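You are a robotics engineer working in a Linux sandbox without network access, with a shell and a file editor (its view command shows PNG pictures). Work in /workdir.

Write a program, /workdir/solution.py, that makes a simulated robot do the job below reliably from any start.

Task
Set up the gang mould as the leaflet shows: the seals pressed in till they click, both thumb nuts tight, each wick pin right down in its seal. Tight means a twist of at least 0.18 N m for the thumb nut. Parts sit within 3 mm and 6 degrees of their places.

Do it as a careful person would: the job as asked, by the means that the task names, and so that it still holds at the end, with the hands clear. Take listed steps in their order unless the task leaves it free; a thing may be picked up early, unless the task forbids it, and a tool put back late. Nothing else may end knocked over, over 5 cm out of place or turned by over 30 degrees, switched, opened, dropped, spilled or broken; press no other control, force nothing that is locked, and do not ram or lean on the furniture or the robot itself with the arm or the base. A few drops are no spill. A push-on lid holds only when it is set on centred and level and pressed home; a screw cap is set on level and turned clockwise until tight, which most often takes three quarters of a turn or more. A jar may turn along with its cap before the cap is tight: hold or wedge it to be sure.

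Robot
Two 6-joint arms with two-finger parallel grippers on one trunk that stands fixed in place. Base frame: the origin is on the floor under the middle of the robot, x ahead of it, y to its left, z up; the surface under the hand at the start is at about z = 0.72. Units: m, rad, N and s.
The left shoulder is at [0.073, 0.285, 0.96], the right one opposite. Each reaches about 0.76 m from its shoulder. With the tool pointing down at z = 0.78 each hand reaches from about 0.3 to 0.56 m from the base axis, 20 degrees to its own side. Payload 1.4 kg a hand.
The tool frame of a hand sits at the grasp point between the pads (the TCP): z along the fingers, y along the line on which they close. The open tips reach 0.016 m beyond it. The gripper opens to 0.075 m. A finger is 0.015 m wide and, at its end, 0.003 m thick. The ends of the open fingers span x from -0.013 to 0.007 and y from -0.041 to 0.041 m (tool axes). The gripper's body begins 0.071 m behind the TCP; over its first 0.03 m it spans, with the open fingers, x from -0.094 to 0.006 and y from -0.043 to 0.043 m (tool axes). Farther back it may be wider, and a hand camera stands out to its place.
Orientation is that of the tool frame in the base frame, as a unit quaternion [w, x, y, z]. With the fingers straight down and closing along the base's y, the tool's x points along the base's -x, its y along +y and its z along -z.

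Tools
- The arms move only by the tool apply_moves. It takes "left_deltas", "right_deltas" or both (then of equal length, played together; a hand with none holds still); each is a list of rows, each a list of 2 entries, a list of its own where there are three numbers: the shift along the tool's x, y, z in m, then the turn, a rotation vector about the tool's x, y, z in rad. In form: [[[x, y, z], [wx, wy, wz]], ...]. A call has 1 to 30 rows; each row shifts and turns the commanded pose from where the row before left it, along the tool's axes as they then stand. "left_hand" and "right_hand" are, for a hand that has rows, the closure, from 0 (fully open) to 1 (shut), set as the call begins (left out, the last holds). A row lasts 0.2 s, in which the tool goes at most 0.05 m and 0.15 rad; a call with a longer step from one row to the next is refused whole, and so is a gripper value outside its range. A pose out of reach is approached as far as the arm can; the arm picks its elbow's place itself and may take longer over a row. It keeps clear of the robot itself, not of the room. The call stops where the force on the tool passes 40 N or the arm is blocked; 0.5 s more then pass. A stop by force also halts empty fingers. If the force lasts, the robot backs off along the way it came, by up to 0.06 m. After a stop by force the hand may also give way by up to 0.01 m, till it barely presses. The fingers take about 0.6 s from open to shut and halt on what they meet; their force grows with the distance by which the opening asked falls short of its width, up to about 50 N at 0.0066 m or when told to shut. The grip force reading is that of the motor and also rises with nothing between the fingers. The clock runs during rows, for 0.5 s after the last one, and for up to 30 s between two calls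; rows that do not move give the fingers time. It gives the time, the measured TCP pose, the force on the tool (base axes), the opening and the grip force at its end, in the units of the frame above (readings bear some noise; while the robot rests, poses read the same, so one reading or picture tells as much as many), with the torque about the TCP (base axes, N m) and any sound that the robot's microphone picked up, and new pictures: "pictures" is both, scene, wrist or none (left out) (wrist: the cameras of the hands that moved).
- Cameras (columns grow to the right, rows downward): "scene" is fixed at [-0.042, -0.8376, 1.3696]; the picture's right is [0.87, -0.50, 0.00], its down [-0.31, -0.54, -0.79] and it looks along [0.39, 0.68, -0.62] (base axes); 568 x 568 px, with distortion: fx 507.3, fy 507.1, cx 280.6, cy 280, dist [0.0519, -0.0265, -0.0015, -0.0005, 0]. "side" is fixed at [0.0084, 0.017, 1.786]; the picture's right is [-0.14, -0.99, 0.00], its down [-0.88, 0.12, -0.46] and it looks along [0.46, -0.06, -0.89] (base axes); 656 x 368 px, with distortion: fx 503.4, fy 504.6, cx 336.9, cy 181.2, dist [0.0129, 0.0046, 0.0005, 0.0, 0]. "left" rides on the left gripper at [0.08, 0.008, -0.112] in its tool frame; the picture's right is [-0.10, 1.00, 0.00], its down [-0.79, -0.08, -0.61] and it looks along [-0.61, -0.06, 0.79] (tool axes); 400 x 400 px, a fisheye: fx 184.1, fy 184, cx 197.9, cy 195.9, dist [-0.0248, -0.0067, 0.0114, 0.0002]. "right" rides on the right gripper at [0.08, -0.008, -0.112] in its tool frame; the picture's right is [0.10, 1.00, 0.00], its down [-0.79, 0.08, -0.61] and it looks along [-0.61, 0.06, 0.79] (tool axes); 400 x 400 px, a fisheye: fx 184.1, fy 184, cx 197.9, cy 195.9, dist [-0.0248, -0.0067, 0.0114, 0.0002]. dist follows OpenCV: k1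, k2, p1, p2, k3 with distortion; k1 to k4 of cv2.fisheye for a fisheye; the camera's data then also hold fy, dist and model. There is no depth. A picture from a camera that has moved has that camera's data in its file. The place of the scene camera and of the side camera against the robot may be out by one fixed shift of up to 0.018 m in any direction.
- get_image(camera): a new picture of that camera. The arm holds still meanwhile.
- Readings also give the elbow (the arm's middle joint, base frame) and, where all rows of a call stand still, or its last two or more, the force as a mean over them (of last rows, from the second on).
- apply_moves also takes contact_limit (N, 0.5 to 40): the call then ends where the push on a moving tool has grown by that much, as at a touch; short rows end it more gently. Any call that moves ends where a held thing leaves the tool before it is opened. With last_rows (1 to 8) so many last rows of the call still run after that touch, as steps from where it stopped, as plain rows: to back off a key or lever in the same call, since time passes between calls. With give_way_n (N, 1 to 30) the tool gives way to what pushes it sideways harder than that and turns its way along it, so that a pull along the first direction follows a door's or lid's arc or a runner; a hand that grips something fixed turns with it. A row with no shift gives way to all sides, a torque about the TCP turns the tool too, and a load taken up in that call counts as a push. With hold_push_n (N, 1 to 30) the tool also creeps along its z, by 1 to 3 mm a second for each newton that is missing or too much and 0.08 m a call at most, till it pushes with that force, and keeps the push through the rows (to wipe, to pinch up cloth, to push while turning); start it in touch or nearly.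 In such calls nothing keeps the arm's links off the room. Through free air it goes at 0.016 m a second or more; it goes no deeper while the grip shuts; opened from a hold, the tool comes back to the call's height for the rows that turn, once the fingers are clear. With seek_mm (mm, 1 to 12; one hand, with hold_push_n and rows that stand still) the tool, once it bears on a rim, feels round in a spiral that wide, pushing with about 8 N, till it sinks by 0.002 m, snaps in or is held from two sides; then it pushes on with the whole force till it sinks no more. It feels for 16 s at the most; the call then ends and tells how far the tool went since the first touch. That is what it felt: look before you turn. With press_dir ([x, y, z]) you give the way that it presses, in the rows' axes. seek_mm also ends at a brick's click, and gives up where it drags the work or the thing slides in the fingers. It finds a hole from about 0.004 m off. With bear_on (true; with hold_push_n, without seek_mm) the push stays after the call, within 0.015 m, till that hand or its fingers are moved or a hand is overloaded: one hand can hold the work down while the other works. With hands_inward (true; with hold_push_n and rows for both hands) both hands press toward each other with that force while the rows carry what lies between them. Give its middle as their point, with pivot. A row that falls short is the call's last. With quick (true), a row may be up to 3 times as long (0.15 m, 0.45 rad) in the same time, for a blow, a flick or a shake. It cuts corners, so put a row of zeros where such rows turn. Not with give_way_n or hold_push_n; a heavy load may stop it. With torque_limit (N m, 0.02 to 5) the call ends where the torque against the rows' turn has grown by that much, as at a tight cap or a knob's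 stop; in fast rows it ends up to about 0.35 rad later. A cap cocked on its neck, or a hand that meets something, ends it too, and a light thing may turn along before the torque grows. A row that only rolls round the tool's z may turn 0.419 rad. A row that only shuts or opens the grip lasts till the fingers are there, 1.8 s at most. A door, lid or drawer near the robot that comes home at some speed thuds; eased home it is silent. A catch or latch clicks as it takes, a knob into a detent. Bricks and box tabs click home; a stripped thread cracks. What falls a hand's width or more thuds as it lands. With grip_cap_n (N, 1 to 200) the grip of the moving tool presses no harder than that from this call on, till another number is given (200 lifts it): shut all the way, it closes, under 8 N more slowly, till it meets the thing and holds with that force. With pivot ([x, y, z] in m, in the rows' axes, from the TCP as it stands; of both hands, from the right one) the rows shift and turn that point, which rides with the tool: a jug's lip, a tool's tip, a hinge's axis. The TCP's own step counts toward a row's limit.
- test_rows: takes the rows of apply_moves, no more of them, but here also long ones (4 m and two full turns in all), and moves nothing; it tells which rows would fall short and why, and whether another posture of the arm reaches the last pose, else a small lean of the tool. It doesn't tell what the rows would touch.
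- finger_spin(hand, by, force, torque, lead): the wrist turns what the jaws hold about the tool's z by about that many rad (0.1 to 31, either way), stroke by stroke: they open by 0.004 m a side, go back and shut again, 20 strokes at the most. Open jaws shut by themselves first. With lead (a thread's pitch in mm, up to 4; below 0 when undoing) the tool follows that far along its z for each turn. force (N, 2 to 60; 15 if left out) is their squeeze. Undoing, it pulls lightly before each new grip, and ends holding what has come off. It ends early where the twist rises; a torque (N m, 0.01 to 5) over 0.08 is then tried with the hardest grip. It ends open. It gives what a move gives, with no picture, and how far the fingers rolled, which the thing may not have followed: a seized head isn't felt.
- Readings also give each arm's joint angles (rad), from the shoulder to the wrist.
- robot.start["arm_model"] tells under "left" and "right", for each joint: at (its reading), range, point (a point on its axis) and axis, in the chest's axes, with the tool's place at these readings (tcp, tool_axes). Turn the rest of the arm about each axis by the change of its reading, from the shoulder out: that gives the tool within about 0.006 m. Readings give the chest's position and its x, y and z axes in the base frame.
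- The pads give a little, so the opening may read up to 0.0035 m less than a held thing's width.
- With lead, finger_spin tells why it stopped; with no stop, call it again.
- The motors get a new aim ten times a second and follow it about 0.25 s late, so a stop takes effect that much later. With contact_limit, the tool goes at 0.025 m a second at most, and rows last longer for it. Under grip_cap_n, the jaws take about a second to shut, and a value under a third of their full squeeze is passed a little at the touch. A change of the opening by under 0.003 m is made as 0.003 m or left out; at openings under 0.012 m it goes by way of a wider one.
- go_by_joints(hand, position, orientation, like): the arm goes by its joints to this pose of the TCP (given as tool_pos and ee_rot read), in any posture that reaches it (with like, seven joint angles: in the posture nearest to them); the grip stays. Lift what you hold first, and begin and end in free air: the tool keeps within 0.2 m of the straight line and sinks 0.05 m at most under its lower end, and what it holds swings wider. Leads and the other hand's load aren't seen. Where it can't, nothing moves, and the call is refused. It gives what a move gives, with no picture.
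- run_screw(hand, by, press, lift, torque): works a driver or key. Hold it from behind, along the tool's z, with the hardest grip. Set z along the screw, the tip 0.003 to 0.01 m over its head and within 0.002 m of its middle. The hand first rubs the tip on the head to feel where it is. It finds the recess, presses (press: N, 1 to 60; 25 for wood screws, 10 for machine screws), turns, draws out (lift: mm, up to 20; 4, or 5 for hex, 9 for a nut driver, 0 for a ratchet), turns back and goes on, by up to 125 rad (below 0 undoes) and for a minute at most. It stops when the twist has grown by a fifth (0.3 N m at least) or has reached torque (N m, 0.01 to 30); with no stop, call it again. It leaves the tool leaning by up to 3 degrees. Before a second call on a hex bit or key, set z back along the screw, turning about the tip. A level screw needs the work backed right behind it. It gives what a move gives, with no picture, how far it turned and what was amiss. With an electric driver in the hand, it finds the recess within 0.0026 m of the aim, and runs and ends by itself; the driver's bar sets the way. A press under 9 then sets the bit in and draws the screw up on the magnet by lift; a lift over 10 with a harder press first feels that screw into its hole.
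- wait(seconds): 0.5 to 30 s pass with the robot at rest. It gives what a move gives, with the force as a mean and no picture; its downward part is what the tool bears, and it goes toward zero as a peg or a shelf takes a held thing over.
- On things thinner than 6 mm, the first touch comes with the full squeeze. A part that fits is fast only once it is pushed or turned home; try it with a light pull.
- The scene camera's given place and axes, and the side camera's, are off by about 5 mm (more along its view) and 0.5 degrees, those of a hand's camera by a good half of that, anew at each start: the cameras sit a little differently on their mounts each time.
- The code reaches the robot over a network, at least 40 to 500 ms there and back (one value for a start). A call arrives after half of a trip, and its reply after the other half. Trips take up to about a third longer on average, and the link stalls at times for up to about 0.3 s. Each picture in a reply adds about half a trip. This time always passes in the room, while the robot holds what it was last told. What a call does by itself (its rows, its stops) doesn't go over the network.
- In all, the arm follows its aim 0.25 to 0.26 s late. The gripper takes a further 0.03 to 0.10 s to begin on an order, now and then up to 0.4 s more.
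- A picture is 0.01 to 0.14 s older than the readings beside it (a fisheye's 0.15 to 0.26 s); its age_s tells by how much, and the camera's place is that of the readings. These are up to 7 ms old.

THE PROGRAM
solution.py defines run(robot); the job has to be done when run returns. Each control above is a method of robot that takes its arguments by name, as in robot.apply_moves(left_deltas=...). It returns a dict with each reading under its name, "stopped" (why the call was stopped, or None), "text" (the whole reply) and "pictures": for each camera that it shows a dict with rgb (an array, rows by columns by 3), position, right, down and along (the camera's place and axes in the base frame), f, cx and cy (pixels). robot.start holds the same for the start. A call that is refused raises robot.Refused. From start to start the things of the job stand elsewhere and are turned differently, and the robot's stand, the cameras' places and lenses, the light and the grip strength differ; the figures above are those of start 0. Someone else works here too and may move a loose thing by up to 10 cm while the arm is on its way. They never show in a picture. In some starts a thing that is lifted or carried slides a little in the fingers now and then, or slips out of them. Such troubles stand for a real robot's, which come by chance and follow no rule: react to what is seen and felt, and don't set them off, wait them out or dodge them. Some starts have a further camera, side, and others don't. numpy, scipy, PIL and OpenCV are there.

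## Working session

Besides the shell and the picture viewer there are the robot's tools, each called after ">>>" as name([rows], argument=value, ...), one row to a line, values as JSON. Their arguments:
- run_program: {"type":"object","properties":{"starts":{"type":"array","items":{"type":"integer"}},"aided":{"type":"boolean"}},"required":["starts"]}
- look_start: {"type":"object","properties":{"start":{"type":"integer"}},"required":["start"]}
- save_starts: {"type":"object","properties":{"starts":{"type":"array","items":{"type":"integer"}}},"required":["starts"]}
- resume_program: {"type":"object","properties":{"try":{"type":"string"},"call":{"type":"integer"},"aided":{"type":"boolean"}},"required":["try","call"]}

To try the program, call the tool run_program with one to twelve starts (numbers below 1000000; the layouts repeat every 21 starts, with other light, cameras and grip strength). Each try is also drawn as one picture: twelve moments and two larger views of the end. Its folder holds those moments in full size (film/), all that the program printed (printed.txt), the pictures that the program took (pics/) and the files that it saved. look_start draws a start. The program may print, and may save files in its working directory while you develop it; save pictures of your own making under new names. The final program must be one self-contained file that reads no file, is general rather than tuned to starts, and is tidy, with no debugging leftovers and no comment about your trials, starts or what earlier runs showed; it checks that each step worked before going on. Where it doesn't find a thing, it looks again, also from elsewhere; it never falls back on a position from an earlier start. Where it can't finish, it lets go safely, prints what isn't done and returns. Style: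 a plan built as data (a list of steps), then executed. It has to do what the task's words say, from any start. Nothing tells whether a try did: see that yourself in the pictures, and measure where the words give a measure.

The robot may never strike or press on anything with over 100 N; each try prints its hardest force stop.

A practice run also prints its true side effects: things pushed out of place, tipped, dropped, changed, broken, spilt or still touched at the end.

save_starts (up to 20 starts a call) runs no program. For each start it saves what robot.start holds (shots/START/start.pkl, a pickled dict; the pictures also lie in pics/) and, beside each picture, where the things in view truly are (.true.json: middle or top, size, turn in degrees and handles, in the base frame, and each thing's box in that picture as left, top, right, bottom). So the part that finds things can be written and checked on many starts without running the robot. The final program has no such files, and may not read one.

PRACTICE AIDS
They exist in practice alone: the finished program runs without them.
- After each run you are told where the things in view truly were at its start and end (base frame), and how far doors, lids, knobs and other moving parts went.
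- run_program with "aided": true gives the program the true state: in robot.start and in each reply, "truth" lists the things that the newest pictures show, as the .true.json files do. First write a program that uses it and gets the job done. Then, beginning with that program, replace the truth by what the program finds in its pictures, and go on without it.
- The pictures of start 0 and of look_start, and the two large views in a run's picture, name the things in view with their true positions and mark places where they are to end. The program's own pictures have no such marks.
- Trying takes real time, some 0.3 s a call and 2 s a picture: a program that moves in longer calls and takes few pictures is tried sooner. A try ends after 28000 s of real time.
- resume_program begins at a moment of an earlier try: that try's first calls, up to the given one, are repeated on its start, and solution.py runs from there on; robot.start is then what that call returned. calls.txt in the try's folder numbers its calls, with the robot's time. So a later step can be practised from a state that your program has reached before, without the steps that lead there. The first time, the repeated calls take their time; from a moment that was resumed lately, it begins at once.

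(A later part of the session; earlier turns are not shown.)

```bash
cd /workdir; cat s/e_finding.py s/f_paths.py
```

```text
# ---------------------------------------------------------------- finding things

CELL = 2 * MM
GRID = np.stack(np.meshgrid(np.arange(0.15, 0.85, CELL), np.arange(-0.68, 0.62, CELL), indexing="ij"), -1)


def top_view(view, z):
    """The picture laid onto a level plane, and which of its cells the picture shows."""
    pixels = view.project(np.concatenate([GRID, np.full(GRID.shape[:2] + (1,), z)], -1))
    return view.sample(pixels), view.shows(pixels)


def find_plate(views):
    """A first pose of the plate on its rest: the blue strip that most views agree on."""
    votes, seen = np.zeros(GRID.shape[:2], np.float32), np.ones(GRID.shape[:2], np.float32)
    for view in views:
        colours, shown = top_view(view, PLATE_REST + 0.008)
        votes += shown & (colours @ BLUISH > 15)
        seen += shown
    best = (0, None)
    for yaw in np.arange(-40, 41, 2) * DEG:
        offsets = np.stack(np.meshgrid(*[np.arange(-90, 91) * CELL] * 2, indexing="ij"), -1)
        local = offsets @ turn(2, yaw)[:2, :2]
        strip = np.exp(-(local[..., 0] / 0.03) ** 2) * (abs(local[..., 1]) < 0.165)
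        score = cv2.filter2D(votes / seen, -1, strip / strip.sum(), borderType=cv2.BORDER_CONSTANT)
        if score.max() > best[0]:
            best = score.max(), standing(*GRID.reshape(-1, 2)[score.argmax()], PLATE_REST, yaw)
    if best[0] < 0.1:
        raise Trouble("the plate is not in view")
    return best[1]


def find_base(views, plate):
    """The grey strip that lies beside the plate."""
    trials = plate @ standing(*np.array(list(product(np.arange(-0.1, 0.28, 0.005), np.arange(-0.1, 0.11, 0.02),
                                                     [TABLE - PLATE_REST], np.arange(-12, 13, 4) * DEG))).T)
    trials = trials[abs(carry(inv(plate), place_of(trials))[:, 0]) > 0.06]
    pose = trials[contrast(views, BASE, trials, 5 * MM, 40).argmax()]
    trials = pose @ standing(*np.array(list(product(np.arange(-4, 5, 2) * MM, np.arange(-60, 61, 3) * MM, [0],
                                                    np.arange(-3, 4) * DEG))).T)
    pose = trials[contrast(views, BASE, trials).argmax()]
    match = fit(views, [(BASE, pose)], spread(0.005, 1e-5, 1e-5, 0.02), (3, 2, 1.5, 1, 1))
    if match.support < 0.3:
        raise Trouble("the base is not in view")
    return match.pose


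def aim_roughly(view, shape, pose):
    """Turns a view's camera so that the shape lands on its image."""
    for reach, step, width in ((8, 1.0, 5 * MM), (1, 0.5, 3 * MM)):
        angles = np.arange(-reach, reach + 0.1, step) * DEG
        turns = rigid([[0, 0, 0, a, b, 0] for a, b in product(angles, angles)])
        best = contrast([view], shape, view.pose @ turns @ inv(view.pose) @ pose, width).argmax()
        view.pose = view.pose @ inv(turns[best])


def sight(view, landmarks, slack, scales, blockers=()):
    """Corrects a view's camera pose by the landmarks in it; `slack` is how far it may be out (m, rad)."""
    match = fit([view], landmarks, spread(slack[0], slack[0], slack[1], slack[1]), scales, view.pose, blockers)
    if match.support < 0.4 or match.count * match.support < 40:
        return None
    view.pose = view.pose @ inv(match.pose) @ view.pose
    return match


def calibrate(arm, views, landmarks, rough):
    """Calibrates an arm by views of landmarks, and gives the views their true poses."""
    arm.sightings = []
    for view in views:
        view.pose = arm.camera(view.q)
        if rough:
            aim_roughly(view, *landmarks[0])
        match = sight(view, landmarks, (0.01, 0.04), (6, 5, 4, 3, 2, 1.5, 1) if rough else (3, 2, 1.5, 1, 1))
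        if match:
            arm.sightings.append((view.q, view.pose, match.covariance))
    if len(arm.sightings) < 3:
        raise Trouble(f"the {arm.side} camera does not show the mould well enough")
    arm.calibrate()
    for view in views:
        view.pose = arm.camera(view.q)
        sight(view, landmarks, (0.001, 0.002), (2, 1.5, 1), ())


def find_leaflet(views, base):
    """The white card that leans behind the base."""
    pose = base
    for xs, ys, yaws, reach in ((np.arange(50, 240, 8), np.arange(-150, 151, 15), np.arange(-15, 16, 3), 8 * MM),
                                (np.arange(-8, 9, 2), np.arange(-15, 16, 3), np.arange(-2, 3), 3 * MM)):
        trials = pose @ standing(*np.array(list(product(xs * MM, ys * MM, [0], yaws * DEG))).T)
        pose = trials[contrast(views, LEAFLET, trials @ LEAFLET_LEAN, reach, 40).argmax()]
    return pose @ LEAFLET_LEAN


def redness(r, g, b):
    return (r - g - 0.45) / 0.3


def greenness(r, g, b):
    return (g - np.maximum(r, b) - 0.02) / 0.1


def blueness(r, g, b):
    return (b - r - 0.1) / 0.3


def brassiness(r, g, b):
    return (g - b - 0.3) / 0.6


def greyness(r, g, b):
    return (0.45 - abs(r - b) - abs(r - g)) / 0.2


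def darkness(r, g, b):
    return 5.0 - np.maximum(np.maximum(r, g), b)


def share_of(colour, pixels):
    """How far RGB values have one of the colours above, from 0 to 1."""
    return np.clip(colour(*np.moveaxis(np.log(np.maximum(pixels, 0) + 8), -1, 0)), 0, 1)


def ring_mean(image, radii):
    cells = int(radii[1] / CELL) + 1
    distance = norm(np.stack(np.meshgrid(*[np.arange(-cells, cells + 1) * CELL] * 2), -1))
    ring = ((distance >= radii[0]) & (distance < radii[1])).astype(np.float32)
    return cv2.filter2D(image.astype(np.float32), -1, ring / ring.sum(), borderType=cv2.BORDER_CONSTANT)


def spot_map(views, colour, z, inner, outer):
    """For each cell, how clearly the views show a round spot of a colour at that height."""
    total, weight = 0, 0.15
    for view in views:
        picture, shown = top_view(view, z)
        marked = share_of(colour, picture) * shown
        seen_in, seen_out = ring_mean(shown, inner), ring_mean(shown, outer)
        trust = (seen_in > 0.8) * (seen_out > 0.6) / (1 + (norm(GRID - view.eye[:2]) / (view.eye[2] - z)) ** 2)
        spot = ring_mean(marked, inner) / (seen_in + 1e-6) - 1.3 * ring_mean(marked, outer) / (seen_out + 1e-6)
        total, weight = total + trust * spot, weight + trust
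    return total / weight


def spot_share(view, pose, colour, z, inner, _):
    """How much of the spot on a part at that pose has its colour in a view."""
    points = np.vstack([rim(radius, z, PLAIN)[:, :3] for radius in np.linspace(inner[0] + MM, inner[1], 4)])
    pixels = view.project(carry(pose, points))
    shown = view.shows(pixels)
    return share_of(colour, view.sample(pixels[None])[0])[shown].sum() / (shown.sum() + 1)


def best_spots(scores, count, floor):
    scores, spots = scores.copy(), []
    while len(spots) < count and scores.max() > floor:
        spots.append(GRID.reshape(-1, 2)[scores.argmax()])
        scores[norm(GRID - spots[-1]) < 0.033] = 0
    return spots


def find_rack(scores):
    """The place where four pin heads stand in a row."""
    best = (0, None)
    for yaw in np.arange(-30, 31) * DEG:
        holes = carry(turn(2, yaw), RACK_HOLES[:, None] * Y)[:, :2] / CELL
        row = np.min([cv2.warpAffine(scores, np.array([[1, 0, -j], [0, 1, -i]]), scores.shape[::-1]) for i, j in holes], 0)
        if row.max() > best[0]:
            best = row.max(), standing(*GRID.reshape(-1, 2)[row.argmax()], TABLE, yaw)
    if best[0] < 0.2:
        raise Trouble("the pins are not in view")
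    return best[1]


# ---------------------------------------------------------------- keeping clear of things


def load_balls(shape, in_hand):
    """Balls that fill a held thing, in the tool's frame."""
    balls = []
    for _, y, hx, hy, radius, z0, z1 in shape.solids:
        size = min(max(radius, hx), max((z1 - z0) / 2, 0.004))
        ring = [(np.cos(a), np.sin(a)) for a in np.arange(8) * np.pi / 4] if radius > size else [(0, 0)]
        spots = [(u * (radius - size), y + v * (radius - size)) for u, v in ring] if radius else \
            product((size - hx, hx - size), np.linspace(size - hy, hy - size, 20))
        heights = np.linspace(z0 + size, z1 - size, int((z1 - z0) / max(size, 0.01) + 0.7) or 1)
        balls += [[*carry(in_hand, [*spot, z]), size] for spot in spots for z in heights]
    return np.array(balls)


def clearance(tools, balls, things):
    """The least gap between balls that ride on each tool pose and the table or the (shape, pose) pairs."""
    centres = carry(np.nan_to_num(tools), balls[:, :3])
    gaps = np.minimum((centres[..., 2] - TABLE - balls[:, 3]).min(-1) + 0.004, 0.05)
    for shape, pose in things:
        local = carry(inv(pose), centres)
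        reach = abs(shape.solids[:, :2]) + shape.solids[:, 2:4] + shape.solids[:, 4:5]
        near = (abs(local[..., :2]) < reach.max(0) + balls[:, 3:] + 0.05).all(-1)
        gap = np.full(near.shape, 0.05)
        gap[near] = shape.distance(local[near])
        gaps = np.minimum(gaps, np.where(near, gap - balls[:, 3], 0.05).min(-1))
    return gaps


def line(start, end, count=12):
    """Tool poses on the straight way between two poses."""
    part = np.linspace(0, 1, count + 1)[1:, None]
    poses = start @ rigid(part * six_of(inv(start) @ end) * [0, 0, 0, 1, 1, 1])
    poses[:, :3, 3] = place_of(start) + part * (place_of(end) - place_of(start))
    return poses


def find_way(arm, goal, balls, things):
    """Joint angles of a short way from the arm's aim to the goal that keeps clear of the things.

    Ways grow out from both ends, first upward and then at random, till two of them can be joined.
    """
    def gaps(path):
        return clearance(arm.tool(path), balls, things)

    def length(path):
        return norm(np.diff(place_of(forward(arm.side, path)), axis=0)).sum() + 0.15 * abs(np.diff(path, axis=0)).max(1).sum()

    def leg(a, b):
        return np.linspace(a, b, int(length(np.array([a, b])) / 0.008) + 2)

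    def clear(path, care):
        near_ends = [0.7 * max(gap, 0.0) - 0.002 * (gap < 0.002) + 0.25 * care * norm(place_of(forward(arm.side, path) - pose))
                     for gap, pose in zip(end_gaps, end_poses)]
        return (arm.room(path).min() >= least_room
                and (gaps(path) >= np.minimum(np.minimum(*near_ends), 0.015 * care) + min(end_gaps.min(), 0)).all())

    def upward(q):
        pose = forward(arm.side, q)
        inward = (SHOULDER[arm.side] - place_of(pose)) * [1, 1, 0]
        for up, back in list(product((0, 0.025, 0.05, 0.08, 0.12, 0.17), (0, 0.1, 0.25, 0.4)))[1:]:
            stop = inverse(arm.side, shift(up * Z + back * inward) @ pose)
            yield stop if arm.room(stop) > 0.02 else inverse(arm.side, shift(back * inward) @ pose) - [0, 2 * up, 0, 0, 0, 0]

    def random_stop(q):
        six = dice.normal(size=6) * [1, 1, 1, 4, 4, 4] * dice.uniform(0.01, 0.05)
        return inverse(arm.side, shift(0.01 * Z) @ forward(arm.side, q) @ rigid(six))

    ends = np.array([arm.aim, goal])
    end_poses, end_gaps, least_room = forward(arm.side, ends), gaps(ends), min(0.01, arm.room(ends).min()) - 1e-6
    if clear(leg(*ends), 1):
        return leg(*ends)
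    dice, trees = np.random.default_rng(0), [[end[None]] for end in ends]
    for stage, care in enumerate(np.r_[np.linspace(1, 0.35, 5), [0.35] * 5]):
        for tree in trees:
            ways = [tree[int(len(tree) * dice.random() ** 2)] for _ in range(40)]
            stops = [(way, random_stop(way[-1])) for way in ways] if stage else product(tree[:1], upward(tree[0][-1]))
            tree += [np.vstack([way, leg(way[-1], stop)]) for way, stop in stops
                     if arm.room(stop) > 0.01 and clear(leg(way[-1], stop), care)]
            tips = np.array([way[-1] for way in tree])
            tree[:] = [tree[i] for i in np.argsort(-gaps(tips) - 0.2 * arm.tool(tips)[:, 2, 3])]
        pairs = product(*[tree[:10] if stage else tree for tree in trees])
        for first, last in sorted(pairs, key=lambda pair: length(np.vstack([pair[0], pair[1][::-1]]))):
            middle = leg(first[-1], last[-1])
            if clear(middle[::4], care) and clear(middle, care):
                note('way', stage) if stage else None  #D
                return np.vstack([first, middle, last[::-1]])
    raise Trouble(f"there is no free way for the {arm.side} hand")
```

```bash
cd /workdir; cat s/g_bench.py
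```

```text
# ---------------------------------------------------------------- the bench and what stands on it


BACK_OFF = 0.04
HAND = Shape([block(0.1, 0.05, -0.25, 0.02)])
PITCHES = np.arange(-25, 66, 5) * DEG
YAWS = np.arange(-180, 180, 10) * DEG


def grips(height, yaws=(0,), places=(0,), pitches=PITCHES):
    """Poses in the tool's frame of a part that is gripped at that height, for each lean of the hand."""
    return inv([shift([0, y, height]) @ leaning(yaw, pitch) @ shift(-TIP)
                for yaw, y, pitch in product(yaws, places, pitches)])


@dataclass(eq=False)
class Kind:
    """A kind of part: how it is found, gripped and seated."""
    name: str
    count: int
    shape: Shape
    spot: tuple  # colour, height, and the radii of the spot and of its surround
    holds: np.ndarray
    width: float  # across the fingers
    squeeze: float
    seat: float  # height of its foot in the mould
    entry: float  # length of the straight way down into its seat
    exit: float = 0.012  # length of the straight way up from where it waits
    foot: float = 0.0  # height of its foot while it waits
    weight: float = 0.1
    yaws: tuple = tuple(YAWS)  # turns about its axis that leave it the same
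    squashes: tuple = (1.0,)  # shares of its width that may be left in the grip
    rests: tuple = (0,)  # tilts of its axis at which it comes to rest, in degrees
    leeway: float = 0.0  # a tilt from which it safely falls upright, in degrees


@dataclass(eq=False)
class Part:
    kind: Kind
    pose: np.ndarray
    home: np.ndarray = None  # where it was taken from
    seat: np.ndarray = None  # where it has been brought
    clicked: bool = False
    seated: bool = False

    @property
    def body(self):
        return self.kind.shape, self.pose


SEALS = Kind("seal", 4, SEAL, (redness, 0.013, (0, 0.014), (0.024, 0.034)), grips(0.015),
             width=0.031, squeeze=16, seat=0.012, entry=0.004, squashes=(1.0, 0.95, 0.9, 0.85))
TUBES = Kind("tube", 4, TUBE, (darkness, 0.104, (0, 0.013), (0.018, 0.026)), grips(0.085),
             width=0.038, squeeze=200, seat=0.02, entry=0.0105, weight=1.3)
PLATES = Kind("plate", 1, PLATE, (blueness, 0.008, (0, 0.025), ()), grips(0, (-90 * DEG, 90 * DEG), (-0.027, 0, 0.027)),
              width=0.056, squeeze=200, seat=0.096, entry=0.0375, foot=PLATE_REST - TABLE, weight=2.7, yaws=(0.0,))
NUTS = Kind("nut", 2, NUT, (brassiness, 0.015, (0.004, 0.013), (0.021, 0.03)), grips(0.012),
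            width=0.029, squeeze=25, seat=0.104, entry=0.0295, weight=0.7)
CAPS = Kind("cap", 4, CAP, (greenness, 0.013, (0.01, 0.022), (0.03, 0.04)), grips(0.0075),
            width=0.046, squeeze=20, seat=0.1165, entry=0.0075, squashes=(1.0, 0.97, 0.94))
PINS = Kind("pin", 4, PIN, (darkness, 0.141, (0, 0.006), (0.012, 0.02)), grips(0.1315),
            width=0.012, squeeze=200, seat=0.015, entry=0.1205, exit=0.05, foot=0.004)
KINDS = (PLATES, PINS, TUBES, SEALS, CAPS, NUTS)


def fallen(kind, shape, **changes):
    """The kind that a part has while it does not stand upright."""
    return replace(kind, shape=shape, holds=grips(shape.middle, pitches=np.arange(-180, 180, 5) * DEG), **changes)


FALLEN = {
    SEALS: fallen(SEALS, Tumbled(SEAL, REDDISH, 0.005), rests=(0, 90, 113, 180), leeway=35, width=0.038, squeeze=10),
    TUBES: fallen(TUBES, Tumbled(TUBE, BLUISH, 0.045), rests=(0, 87, 180), leeway=8,
                  spot=(greyness, 0.022, (0, 0.015), (0.032, 0.042))),
    NUTS: fallen(NUTS, Tumbled(NUT, BRASSY, 0.012), rests=(0, 49, 90, 180), leeway=18),
    CAPS: fallen(CAPS, Tumbled(CAP, GREENISH, 0.0075), rests=(0, 90, 170, 180), leeway=35),
    PINS: fallen(PINS, Tumbled(PIN, BLUISH, 0.135), rests=(75, 88, 100), spot=(darkness, 0.008, (0, 0.006), (0.014, 0.022))),
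}
UPRIGHT = {lying: kind for kind, lying in FALLEN.items()}

PARK = (0.27, 0.36, 0.98, 0, 0)  # x, y, z, yaw and pitch (degrees) of the left hand; the right is its mirror image
LOOKOUTS = np.array([(0.36, 0.32, 0.95, 0, -5), (0.48, 0.36, 0.96, 10, 20), (0.46, 0.26, 0.95, -45, 15),
                     (0.42, 0.10, 0.94, -80, 10), (0.38, -0.04, 0.94, -45, 18), (0.33, 0.04, 0.94, -25, -3),
                     (0.47, 0.07, 0.94, -10, 22), (0.40, 0.14, 0.95, 25, 10)])
DETOURS = np.array([(0, 0, 0, 0, 0), (-0.01, 0.02, 0.01, 10, 3), (-0.02, 0, 0.02, -10, 6)])


def posture(arm, x, y, z, yaw, pitch):
    s = np.sign(SHOULDER[arm.side][1])
    return inverse(arm.side, shift([x, s * y, z]) @ leaning(s * yaw * DEG, pitch * DEG))


class Bench:
    """Both arms, and where everything is as far as the pictures tell."""

    def __init__(self, robot):
        self.robot = robot
        self.arms = [Arm(robot, side) for side in SHOULDER]
        self.base = self.leaflet = self.rack = self.rest = None
        self.parts = []
        self.searches = 0

    def lookouts(self):
        """The places to look from, a little different for each search."""
        self.searches += 1
        return LOOKOUTS + DETOURS[(self.searches - 1) % len(DETOURS)]

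    def survey(self):
        """Calibrates both arms and finds everything on the table."""
        views, lookouts = {}, self.lookouts()
        for arm in self.arms:
            arm.errors = ERROR_MEAN
            arm.anchor(posture(arm, *PARK))
        for arm in self.arms:
            views[arm] = []
            for lookout in lookouts:
                arm.glide([posture(arm, *lookout)])
                views[arm].append(arm.snap())
            arm.glide([posture(arm, *PARK)])
            arm.calibrate_mount(views[arm])
        everything = sum(views.values(), [])
        self.rest = find_plate(everything)
        for rough, arm in product((True, False), self.arms):
            calibrate(arm, views[arm], [(PLATE, self.rest)], rough)
        self.base = find_base(everything, self.rest)
        for arm in self.arms:
            calibrate(arm, views[arm], [(PLATE, self.rest), (BASE, self.base)], False)
        self.leaflet = find_leaflet(everything, self.base)
        self.rack = find_rack(self.spots(everything, PINS))
        self.parts = [Part(PLATES, self.rest)]
        for y in RACK_HOLES:
            self.parts.append(Part(PINS, self.match(everything, PINS, self.rack @ shift([0, y, PINS.foot])).pose))
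        self.find_loose(everything)
        if any(map(self.missing, KINDS)):
            self.look_again()

    def match(self, views, kind, pose, rise=1e-5, scales=(3, 2, 1.5, 1), blockers=()):
        """Fits a part that stands upright near a pose; `rise` is how far its height may be out."""
        shape = RACKED_PIN if kind is PINS else kind.shape
        slack = spread(0.004, rise, 1e-5, 0.015 if kind is PLATES else 1e-5)
        return fit(views, [(shape, pose)], slack, scales, blockers=blockers)

    def missing(self, kind):
        return kind.count - sum(part.kind is kind for part in self.parts)

    def find_loose(self, views):
        """Finds the parts that are missing, and anew those that stand free on the table."""
        held = [arm.part for arm in self.arms]
        for kind in KINDS:
            self.parts = [part for part in self.parts
                          if part.kind is not kind or kind.foot or part.seat is not None or part in held]
            missing, found = self.missing(kind), []
            if not missing:
                continue
            guesses = [find_plate(views)] if kind is PLATES else [
                standing(*xy, TABLE + kind.foot) for xy in best_spots(self.spots(views, kind), missing + 2, 0.15)]
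            for guess in guesses:
                match = self.match(views, kind, guess, blockers=[part.body for part in self.parts])
                note('  found', kind.name, mm(place_of(guess)[:2]), mm(place_of(match.pose)[:2]), match.count, f2(match.support))  #D
                taken = [(BASE, self.base)] + [part.body for part in self.parts + found if part not in held]
                if match.support > 0.3 and clearance(match.pose, np.array([[0, 0, 0.01, 0]]), taken) > 0.008:
                    found.append(Part(kind, match.pose))
            self.parts += found[:missing]

    def look_again(self):
        """Finds the loose parts once more, with every hand that is free."""
        views, lookouts = [], self.lookouts()
        for arm in self.arms:
            if not arm.part:
                self.park(self.other(arm))
                for lookout in lookouts:
                    with suppress(Trouble):
                        self.travel(arm, arm.tool(posture(arm, *lookout)))
                        arm.open_to(FULL_OPENING)
                        views.append(self.look(arm))
        self.find_loose(views)

    def spots(self, views, kind):
        colour, height, inner, outer = kind.spot
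        scores = spot_map(views, colour, TABLE + height, inner, outer).astype(np.float32)
        local = carry(inv(self.base), np.concatenate([GRID, 0 * GRID[..., :1]], -1))
        return scores * ((abs(local[..., 0] - 0.035) < 0.29) & (abs(local[..., 1] - 0.02) < 0.6))

    def other(self, arm):
        return next(a for a in self.arms if a is not arm)

    def fixtures(self):
        return [(BASE, self.base), (LEAFLET, self.leaflet), (RACK, self.rack), (REST, self.rest)]

    def obstacles(self, but=None):
        return self.fixtures() + [part.body for part in self.parts if part is not but]

    def loose(self, kind):
        return [part for part in self.parts if part.kind is kind and part.seat is None]

    def seat(self, kind, y):
        return self.base @ shift([0, y, kind.seat])

    def brought_to(self, seat):
        return next((part for part in self.parts if part.seat is not None and np.allclose(part.seat, seat)), None)

    def landmarks(self):
        return [(BASE, self.base)] + [part.body for part in self.parts
                                      if part.pose is self.rest or part.seated and part.kind in (PLATES, TUBES, CAPS)]

    def look(self, arm):
        """A picture whose camera pose is pinned to the mould, if enough of the mould shows."""
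        view = arm.snap()
        view.mask_hand(arm.mount)
        view.pose = arm.camera()
        if arm.part:
            arm.part.pose = arm.tool() @ arm.hold
        before = view.pose  #D
        match = sight(view, self.landmarks(), (0.002, 0.006), (3, 2, 1.5, 1, 1), [part.body for part in self.parts])
        note('   look', len(LOG) - 1, match and (match.count, f2(match.support), mm(carry(view.pose @ inv(before), place_of(arm.tool())) - place_of(arm.tool()))))  #D
        if match:
            arm.sightings.append((view.q, view.pose, match.covariance))
            arm.calibrate()
            arm.nearby = np.eye(4)
            arm.nearby = view.pose @ inv(arm.camera())
        keep_view((len(LOG) - 1, {**view.__dict__, 'rgb': cv2.imencode('.png', view.rgb)[1], 'clear': cv2.imencode('.png', view.clear)[1]}, arm.mount, [(p.kind.name, p.pose) for p in self.parts], self.base))  #D
        return view

    def travel(self, arm, tool):
        """Takes the hand, and what it holds, by a free way to a pose."""
        step = six_of(inv(arm.tool()) @ tool)
        if norm(step[:3]) > 0.1 or norm(step[3:]) > 0.3:
            arm.nearby = np.eye(4)
        if arm.room(arm.joints_for(tool)) < -0.07:
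            raise Trouble(f"the {arm.side} hand cannot reach")
        balls = hand_balls(max(arm.opening, FULL_OPENING * (1 - arm.closure)))
        if arm.part:
            balls = np.vstack([balls, load_balls(arm.part.kind.shape, arm.hold)])
        things = self.obstacles(arm.part) + [(HAND, self.other(arm).tool())]
        arm.glide(find_way(arm, arm.joints_for(tool), balls, things))

    def park(self, arm):
        arm.nearby = np.eye(4)
        if abs(arm.aim - posture(arm, *PARK)).max() > 0.1:
            self.travel(arm, arm.tool(posture(arm, *PARK)))

    def rate(self, arm, holds, poses, rise, opening, things):
        """The cost of having a part at each of the poses, for each way of holding it; infinite if impossible."""
        tools = poses[None] @ inv(holds)[:, None]
        able = (tools[..., 2, 2] < -0.35) & (abs(tools[..., 2, 1]) < 0.55)
        costs, tools = np.full(able.shape, np.inf), tools[able]
        stops = np.stack([tools, shift(rise / 2 * Z) @ tools, shift(rise * Z) @ tools, tools @ shift(-BACK_OFF * Z)], 1)
        q = arm.joints_for(stops)
        room = arm.room(q).min(-1)
        able[able] = reached = room > 0.02
        if reached.any():
            tools, stops, q, room = tools[reached], stops[reached], q[reached], room[reached]
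            fingers, bulk = (clearance(stops, balls, things).min(-1) for balls in np.split(hand_balls(opening), [-17]))
            pitch, backward = np.arccos(np.minimum(-tools[:, 2, 2], 1)), np.maximum(tools[:, 2, 0], 0)
            costs[able] = np.where((fingers > 0) & (bulk > 0), 0, np.inf) + (
                np.exp(-fingers / 0.003) + 2 * np.exp(-bulk / 0.006) + 2 * np.exp(-room / 0.08)
                + 1.5 * pitch ** 2 + 5 * backward + 0.08 * q[:, 0, 5] ** 2)
            for setback in arm.setbacks:
                apart = norm(six_of(inv(setback) @ tools) / [0.08, 0.08, 0.08, 0.3, 0.3, 0.3])
                costs[able] += np.exp(-apart ** 2)
        return costs
```

```bash
cd /workdir; cat s/h_handling.py
```

```text
# ---------------------------------------------------------------- taking and placing

HOVER = 0.006
SLIDES = [(down * MM, sideways * MM, tilt) for tilt, sideways, down in product((0, -0.1, 0.1), (0, -4, 4), (0, 4, 8, -4))]
NUDGES = [MM * max(k - 1, 0) ** 0.5 * 0.7 * np.array([np.cos(2.4 * k), np.sin(2.4 * k), 0]) for k in range(16)]


@dataclass
class Move:
    """One way to carry a part: by which arm, in which hold, turned how at the start, and to which pose."""
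    cost: float
    arm: Arm
    part: Part
    hold: np.ndarray
    yaw: float
    goal: np.ndarray
    final: bool


class Handler(Bench):
    """Takes parts up and brings them to their places."""

    def taking(self, arm, kind, pose, things):
        """The cost of taking a standing part up, or of setting it down, for each hold and turn."""
        return self.rate(arm, kind.holds, pose @ turn(2, kind.yaws), kind.exit, kind.width + 0.016, things)

    def best_move(self, parts, goals):
        """The best way to bring one of the parts to one of the goals: (pose, costs by arm, further cost, final)."""
        kind, moves = parts[0].kind, []
        for arm, part in product(self.arms, parts):
            first = self.taking(arm, kind, part.pose, self.obstacles(part))
            for pose, costs, further, final in goals:
                total = first.min(1) + costs[arm].min(1)
                k = total.argmin()
                moves.append(Move(total[k] + further, arm, part, kind.holds[k], kind.yaws[first[k].argmin()],
                                  pose @ turn(2, kind.yaws[costs[arm][k].argmin()]), final))
        return min(moves, key=lambda move: move.cost)

    def stopovers(self, kind, seating):
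        """Goals on the table from which a hand can bring a part on to its seat."""
        goals = []
        for spot in self.free_spots():
            costs = {arm: self.taking(arm, kind, spot, self.obstacles() + [(MOULD, self.base)]) for arm in self.arms}
            onward = min((costs[arm].min(1) + seating[arm].min(1)).min() for arm in self.arms)
            goals.append((spot, costs, onward + 0.5, False))
        return goals

    def layings(self, part, tilts):
        """Goals at which a fallen part touches the table at one of those tilts (degrees)."""
        kind, things, goals = part.kind, self.obstacles(part), []
        for spot, yaw, tilt in product(self.free_spots(part)[:3], YAWS[::3], tilts):
            pose = spot @ turn(2, yaw) @ kind.shape.lying(tilt * DEG)
            if clearance(shift(0.02 * Z) @ pose, load_balls(kind.shape, shift(-0.01 * Z) @ np.eye(4)), things) > 0.01:
                costs = {arm: self.taking(arm, kind, pose, things) for arm in self.arms}
                goals.append((pose, costs, 3 * abs(tilt - min(tilts)) * DEG, min(tilts) == 0))
        return goals

    def best_turn(self, part, seat):
        """The best move that stands a fallen part up, or lays it so that the next one can. A pin goes on to its seat."""
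        kind = part.kind
        if kind.leeway:
            goals = self.layings(part, (0, kind.leeway / 2, kind.leeway))
        else:
            goals = [(seat, self.seating(kind, seat, part), 0, True)]
        last = {arm: np.min([costs[arm].min(1) + further for _, costs, further, _ in goals], 0) for arm in self.arms}
        for pose, costs, further, _ in self.layings(part, (90, 97)):
            goals.append((pose, costs, further + 1 + min((costs[arm].min(1) + last[arm]).min() for arm in self.arms), False))
        return self.best_move([part], goals)

    def seating(self, kind, seat, part=None):
        """For each arm, the cost of seating a part for each hold and turn."""
        return {arm: self.rate(arm, kind.holds, seat @ turn(2, kind.yaws), kind.entry + 4 * HOVER, kind.width + 0.008,
                               self.obstacles(part)) for arm in self.arms}

    def choose(self, kind, seat):
        """The best move that brings a part of this kind to the seat, or to where the other hand can take it."""
        astray = self.brought_to(seat)
        parts = [astray] if astray else self.loose(kind)
        if not parts:
            raise Trouble(f"no {kind.name} is in sight")
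        seating = self.seating(kind, seat, astray)
        goals = [(seat, seating, 0, True)]
        move = self.best_move(parts, goals)
        if move.cost > 2.2 and not kind.foot and not astray:
            move = self.best_move(parts, goals + self.stopovers(kind, seating))
        if move.cost == np.inf:
            raise OutOfReach(f"no hand can bring a {kind.name} to its place")
        return move

    def bring_out(self):
        """Moves the parts that the growing mould would hide from the hands to free places."""
        def cost(part, things):
            return min(self.taking(arm, part.kind, part.pose, things).min() for arm in self.arms)

        lasting = self.fixtures() + [pin.body for pin in self.loose(PINS)]
        for part in self.loose(TUBES) + self.loose(NUTS) + self.loose(CAPS):
            later = cost(part, lasting + [(MOULD, self.base)])
            if later > 1.2 and later > cost(part, lasting) + 0.4:
                move = self.best_move([part], self.stopovers(part.kind, self.seating(part.kind, self.seat(part.kind, 0))))
                note('out', part.kind.name, f2([later, move.cost]), mm(place_of(part.pose)), mm(place_of(move.goal)))  #D
                if move.cost < np.inf:
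                    self.pick(move.arm, part, move.hold, move.yaw)
                    self.set_down(move.arm, move.goal)

    def free_spots(self, but=None):
        """A few places on the table, within both hands' reach, with nothing near them."""
        cells = np.array(list(product(np.arange(0.28, 0.47, 0.015), np.arange(-0.3, 0.3, 0.015), [TABLE])))
        gaps = np.min([shape.distance(carry(inv(pose), cells + 0.01 * Z)) for shape, pose in self.obstacles(but)], 0)
        scores = np.minimum(gaps, 0.07) - 0.1 * abs(cells[:, 1]) - 0.1 * abs(cells[:, 0] - 0.36)
        scores[(gaps < 0.04) | (cells[:, 0] < self.base[0, 3] - 0.22)] = -1
        spots = []
        while len(spots) < 5 and scores.max() > -1:
            spots.append(cells[scores.argmax()])
            scores[norm(cells - spots[-1]) < 0.06] = -1
        return [shift(spot) for spot in spots]

    def others(self, part):
        return [(RACK, self.rack)] * (part.kind is not PINS) + [other.body for other in self.parts if other is not part]

    def locate(self, part, view):
        """Measures a standing part in a close view."""
        rise = 0.0012 if part.kind is PINS or part.seated else 0.003
        match = self.match([view], part.kind, part.pose, rise, (6, 4, 3, 2, 1.5, 1), self.others(part))
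        note('   locate', part.kind.name, match.count, f2(match.support), mm(place_of(match.pose) - place_of(part.pose)))  #D
        if match.support < 0.42:
            self.lose(part)
            raise Trouble(f"the {part.kind.name} is not where it was")
        part.pose = match.pose

    def lose(self, part):
        """Forgets where a part is. One that had been brought to a seat will be looked for there first."""
        if part.seat is None:
            self.parts.remove(part)
        else:
            part.pose, part.seated = part.seat, False

    def measure_hold(self, arm, with_point=False):
        """Measures how the part lies between the fingers; returns the view.

        A pin's lean shows only with its point over bare table; None is returned till it is known well.
        """
        view, part = self.look(arm), arm.part
        frame, up = arm.tool() @ shift(TIP), arm.hold[:3, 2]
        slack = np.diag(np.square([0.0015, 0.0005, 0.0015, 0.008, 0.025, 0.008]))
        if part.kind is PINS:
            slack = np.diag(np.square([0.0004, 0.0005, 0.0004, 0.008, 1e-4, 0.008]))
            slack[:3, :3] += np.outer(up, up) * 0.002 ** 2
        slides = rigid([[*(sideways * np.cross(Y, up) - down * up), 0, tilt, 0]
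                        for down, sideways, tilt in (SLIDES[:4] if part.kind is PINS else SLIDES)])
        bodies = [(part.kind.shape, arm.tool() @ np.diag([1, share, 1, 1]) @ arm.hold) for share in part.kind.squashes]
        match = best_fit(view, bodies, slack, frame, self.others(part), slides)
        note('   hold', match.count, f2(match.support), mm(six_of(inv(frame) @ match.pose)), mm(arm.opening), 'tip', mm(carry(inv(arm.hold), TIP)))  #D
        if match.support < 0.3 and part.kind is not PINS:
            raise Trouble(f"the {part.kind.name} is not seen in the hand")
        match.covariance[4, 4] += 0.05 ** 2
        correction = pull_to_rod_end(view, match, match.pose @ shift(-TIP) @ arm.hold) if with_point else 0
        if correction < np.inf:
            arm.hold = shift(TIP) @ inv(frame) @ match.pose @ shift(-TIP) @ arm.hold
            part.pose = arm.tool() @ arm.hold
        return view if correction < 0.008 else None

    def take_hold(self, arm, kind, tool):
        """Shuts the fingers on a part; tells whether they have it by the right width.

        A seal is first held lightly, so that the finger tips can slide down onto its flange.
        """
        for rise in (0, 0.003):
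            arm.settle(shift(rise * Z) @ tool)
            arm.grip(4 if kind is SEALS else kind.squeeze)
            note('   gripped', mm(arm.opening), arm.reading[arm.side + '_grasp_force'])  #D
            if arm.opening < kind.width + 0.0015:
                break
            arm.open_to(kind.width + 0.016)
            arm.send([STILL] * 2)
        if not -0.006 < arm.opening - kind.width < 0.0015:
            return False
        if kind is SEALS:
            arm.press(arm.q, TIP, 10)
            arm.grip(kind.squeeze)
            arm.glide([arm.q])
        return True

    def lift(self, arm):
        """Takes the held part straight up from where it waited, or out of its seat."""
        part, rise = arm.part, arm.part.kind.exit
        if part.seat is not None:
            rise = part.seat[2, 3] + part.kind.entry + 2 * HOVER - (arm.tool() @ arm.hold)[2, 3]
        arm.slide(shift(max(rise, 0) * Z) @ arm.tool())

    def pick(self, arm, part, hold, yaw):
        """Takes a part up."""
        kind = part.kind

        def grasp():
            return part.pose @ turn(2, yaw) @ inv(hold)

        self.park(self.other(arm))
        arm.open_to(kind.width + (0.02 if part.seat is None else 0.012))
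        self.travel(arm, grasp() @ shift(-BACK_OFF * Z))
        for _ in range(2):
            self.locate(part, self.look(arm))
            arm.slide(grasp())
        if not self.take_hold(arm, kind, grasp()):
            self.lose(part)
            raise Trouble(f"the fingers missed the {kind.name}")
        arm.part, arm.hold = part, hold @ shift(six_of(inv(arm.tool() @ hold) @ part.pose @ turn(2, yaw))[:3])
        arm.hold[1, 3], arm.weight = hold[1, 3], kind.weight
        part.clicked = False
        if part.seat is None:
            part.home = part.pose @ turn(2, yaw)
        self.lift(arm)
        self.measure_hold(arm)

    def hover(self, arm, mouth):
        """Brings the held part over the mouth of its seat, and takes a picture there."""
        self.travel(arm, shift(4 * HOVER * Z) @ mouth @ inv(arm.hold))
        arm.trails = []
        arm.come_down(shift(2 * HOVER * Z) @ mouth @ inv(arm.hold))
        return self.measure_hold(arm)

    def offset(self, arm, pose):
        """Where the held part's foot is, seen from a place."""
        return place_of(arm.tool() @ arm.hold - pose)

    def peck(self, arm, mouth, depth):
        """Comes down over a mouth till the held part is true to it, then goes that far below it."""
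        for _ in range(4):
            arm.come_down(shift(HOVER * Z) @ mouth @ inv(arm.hold))
            miss = self.offset(arm, shift(HOVER * Z) @ mouth)
            note('   over', mm(miss), mm(six_of(inv(mouth) @ arm.tool() @ arm.hold)[3:]))  #D
            if norm(miss * [1, 1, 0.3]) < 0.0013:
                break
        if miss[2] > 0.006:
            raise Trouble(f"something is in the way of the {arm.part.kind.name}")
        arm.go_on_down(shift(-depth * Z) @ mouth @ inv(arm.hold))

    def is_down(self, arm, pose, height, aside=0.006):
        """Whether the held part's foot is below that height over a place, and not beside it."""
        offset = self.offset(arm, pose)
        note('   at', mm(offset), mm((arm.tool() @ arm.hold)[:2, 2]), arm.reading[arm.side + '_wrist_force'], mm(arm.opening), 'need', mm(height))  #D
        return offset[2] < height and norm(offset[:2]) < aside

    def entries(self, arm, mouth, bite):
        """Tries the held part on the mouth of its seat, ever farther from the middle; yields when it sinks that deep."""
        self.hover(arm, mouth)
        for number, nudge in enumerate(NUDGES, 1):
            self.peck(arm, shift(nudge) @ mouth, 0.004)
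            sunk = shift(nudge + (self.offset(arm, mouth)[2] - 0.002) * Z) @ mouth
            arm.wiggle(arm.joints_for(sunk @ inv(arm.hold)), place_of(arm.hold), 2.2, 1.2)
            entered = self.is_down(arm, mouth, -bite)
            if entered:
                yield
                arm.glide([arm.q])
            if entered or number % 3 == 0:
                arm.come_down(shift(2 * HOVER * Z) @ mouth @ inv(arm.hold))
                self.measure_hold(arm)
        raise Trouble(f"the {arm.part.kind.name} does not go into its place")

    def enter(self, arm, mouth, bite):
        next(self.entries(arm, mouth, bite))

    def let_go(self, arm):
        """Opens the fingers as wide as the things nearby allow, and backs the hand off."""
        part, arm.weight = arm.part, 0.0
        arm.glide([arm.q])
        part.pose = arm.tool() @ arm.hold
        way = arm.tool() @ shift(np.linspace(0, -BACK_OFF, 5)[:, None] * Z)
        margins = np.arange(0.02, 0.004, -0.003)
        gaps = [clearance(way, hand_balls(part.kind.width + margin)[:-17], self.obstacles(part)).min() for margin in margins]
        margin = margins[(np.minimum(gaps, margins / 2) + 0.1 * margins).argmax()]
        note('   let go', mm(margin), mm(gaps))  #D
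        arm.open_to(part.kind.width + margin)
        arm.part = None
        arm.send([STILL] * 2)
        arm.slide(way[-1])

    def set_down(self, arm, goal):
        """Stands the held part on the table or on its rest."""
        part = arm.part
        self.travel(arm, shift(0.012 * Z) @ goal @ inv(arm.hold))
        with suppress(Trouble):
            self.measure_hold(arm)
        arm.slide(goal @ inv(arm.hold), 0.04)
        arm.press(arm.joints_for(goal @ inv(arm.hold)), place_of(arm.hold), 1.5 + arm.weight)
        self.let_go(arm)
        part.pose = standing(*place_of(part.pose)[:2], TABLE + part.kind.foot, yaw_of(goal) * (part.kind is PLATES))

    def fetch(self, kind, seat):
        """Gets a part of this kind into a hand that can seat it; returns that arm and the pose to give the part."""
        for arm in self.arms:
            if arm.part:
                poses = seat @ turn(2, kind.yaws)
                costs = self.rate(arm, arm.hold[None], poses, kind.entry + HOVER, kind.width + 0.005, self.obstacles(arm.part))
                return arm, poses[costs.argmin()]
        for _ in range(3):
            move = self.choose(kind, seat)
            note('move', kind.name, move.arm.side, f2([move.cost, np.arccos(-move.hold[2, 2]) / DEG, move.yaw / DEG, yaw_of(move.goal) / DEG]), mm(place_of(move.part.pose)), move.final or mm(place_of(move.goal)))  #D
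            self.pick(move.arm, move.part, move.hold, move.yaw)
            if move.final:
                return move.arm, move.goal
            self.set_down(move.arm, move.goal)
        raise Trouble(f"no hand can bring a {kind.name} to its place")
```

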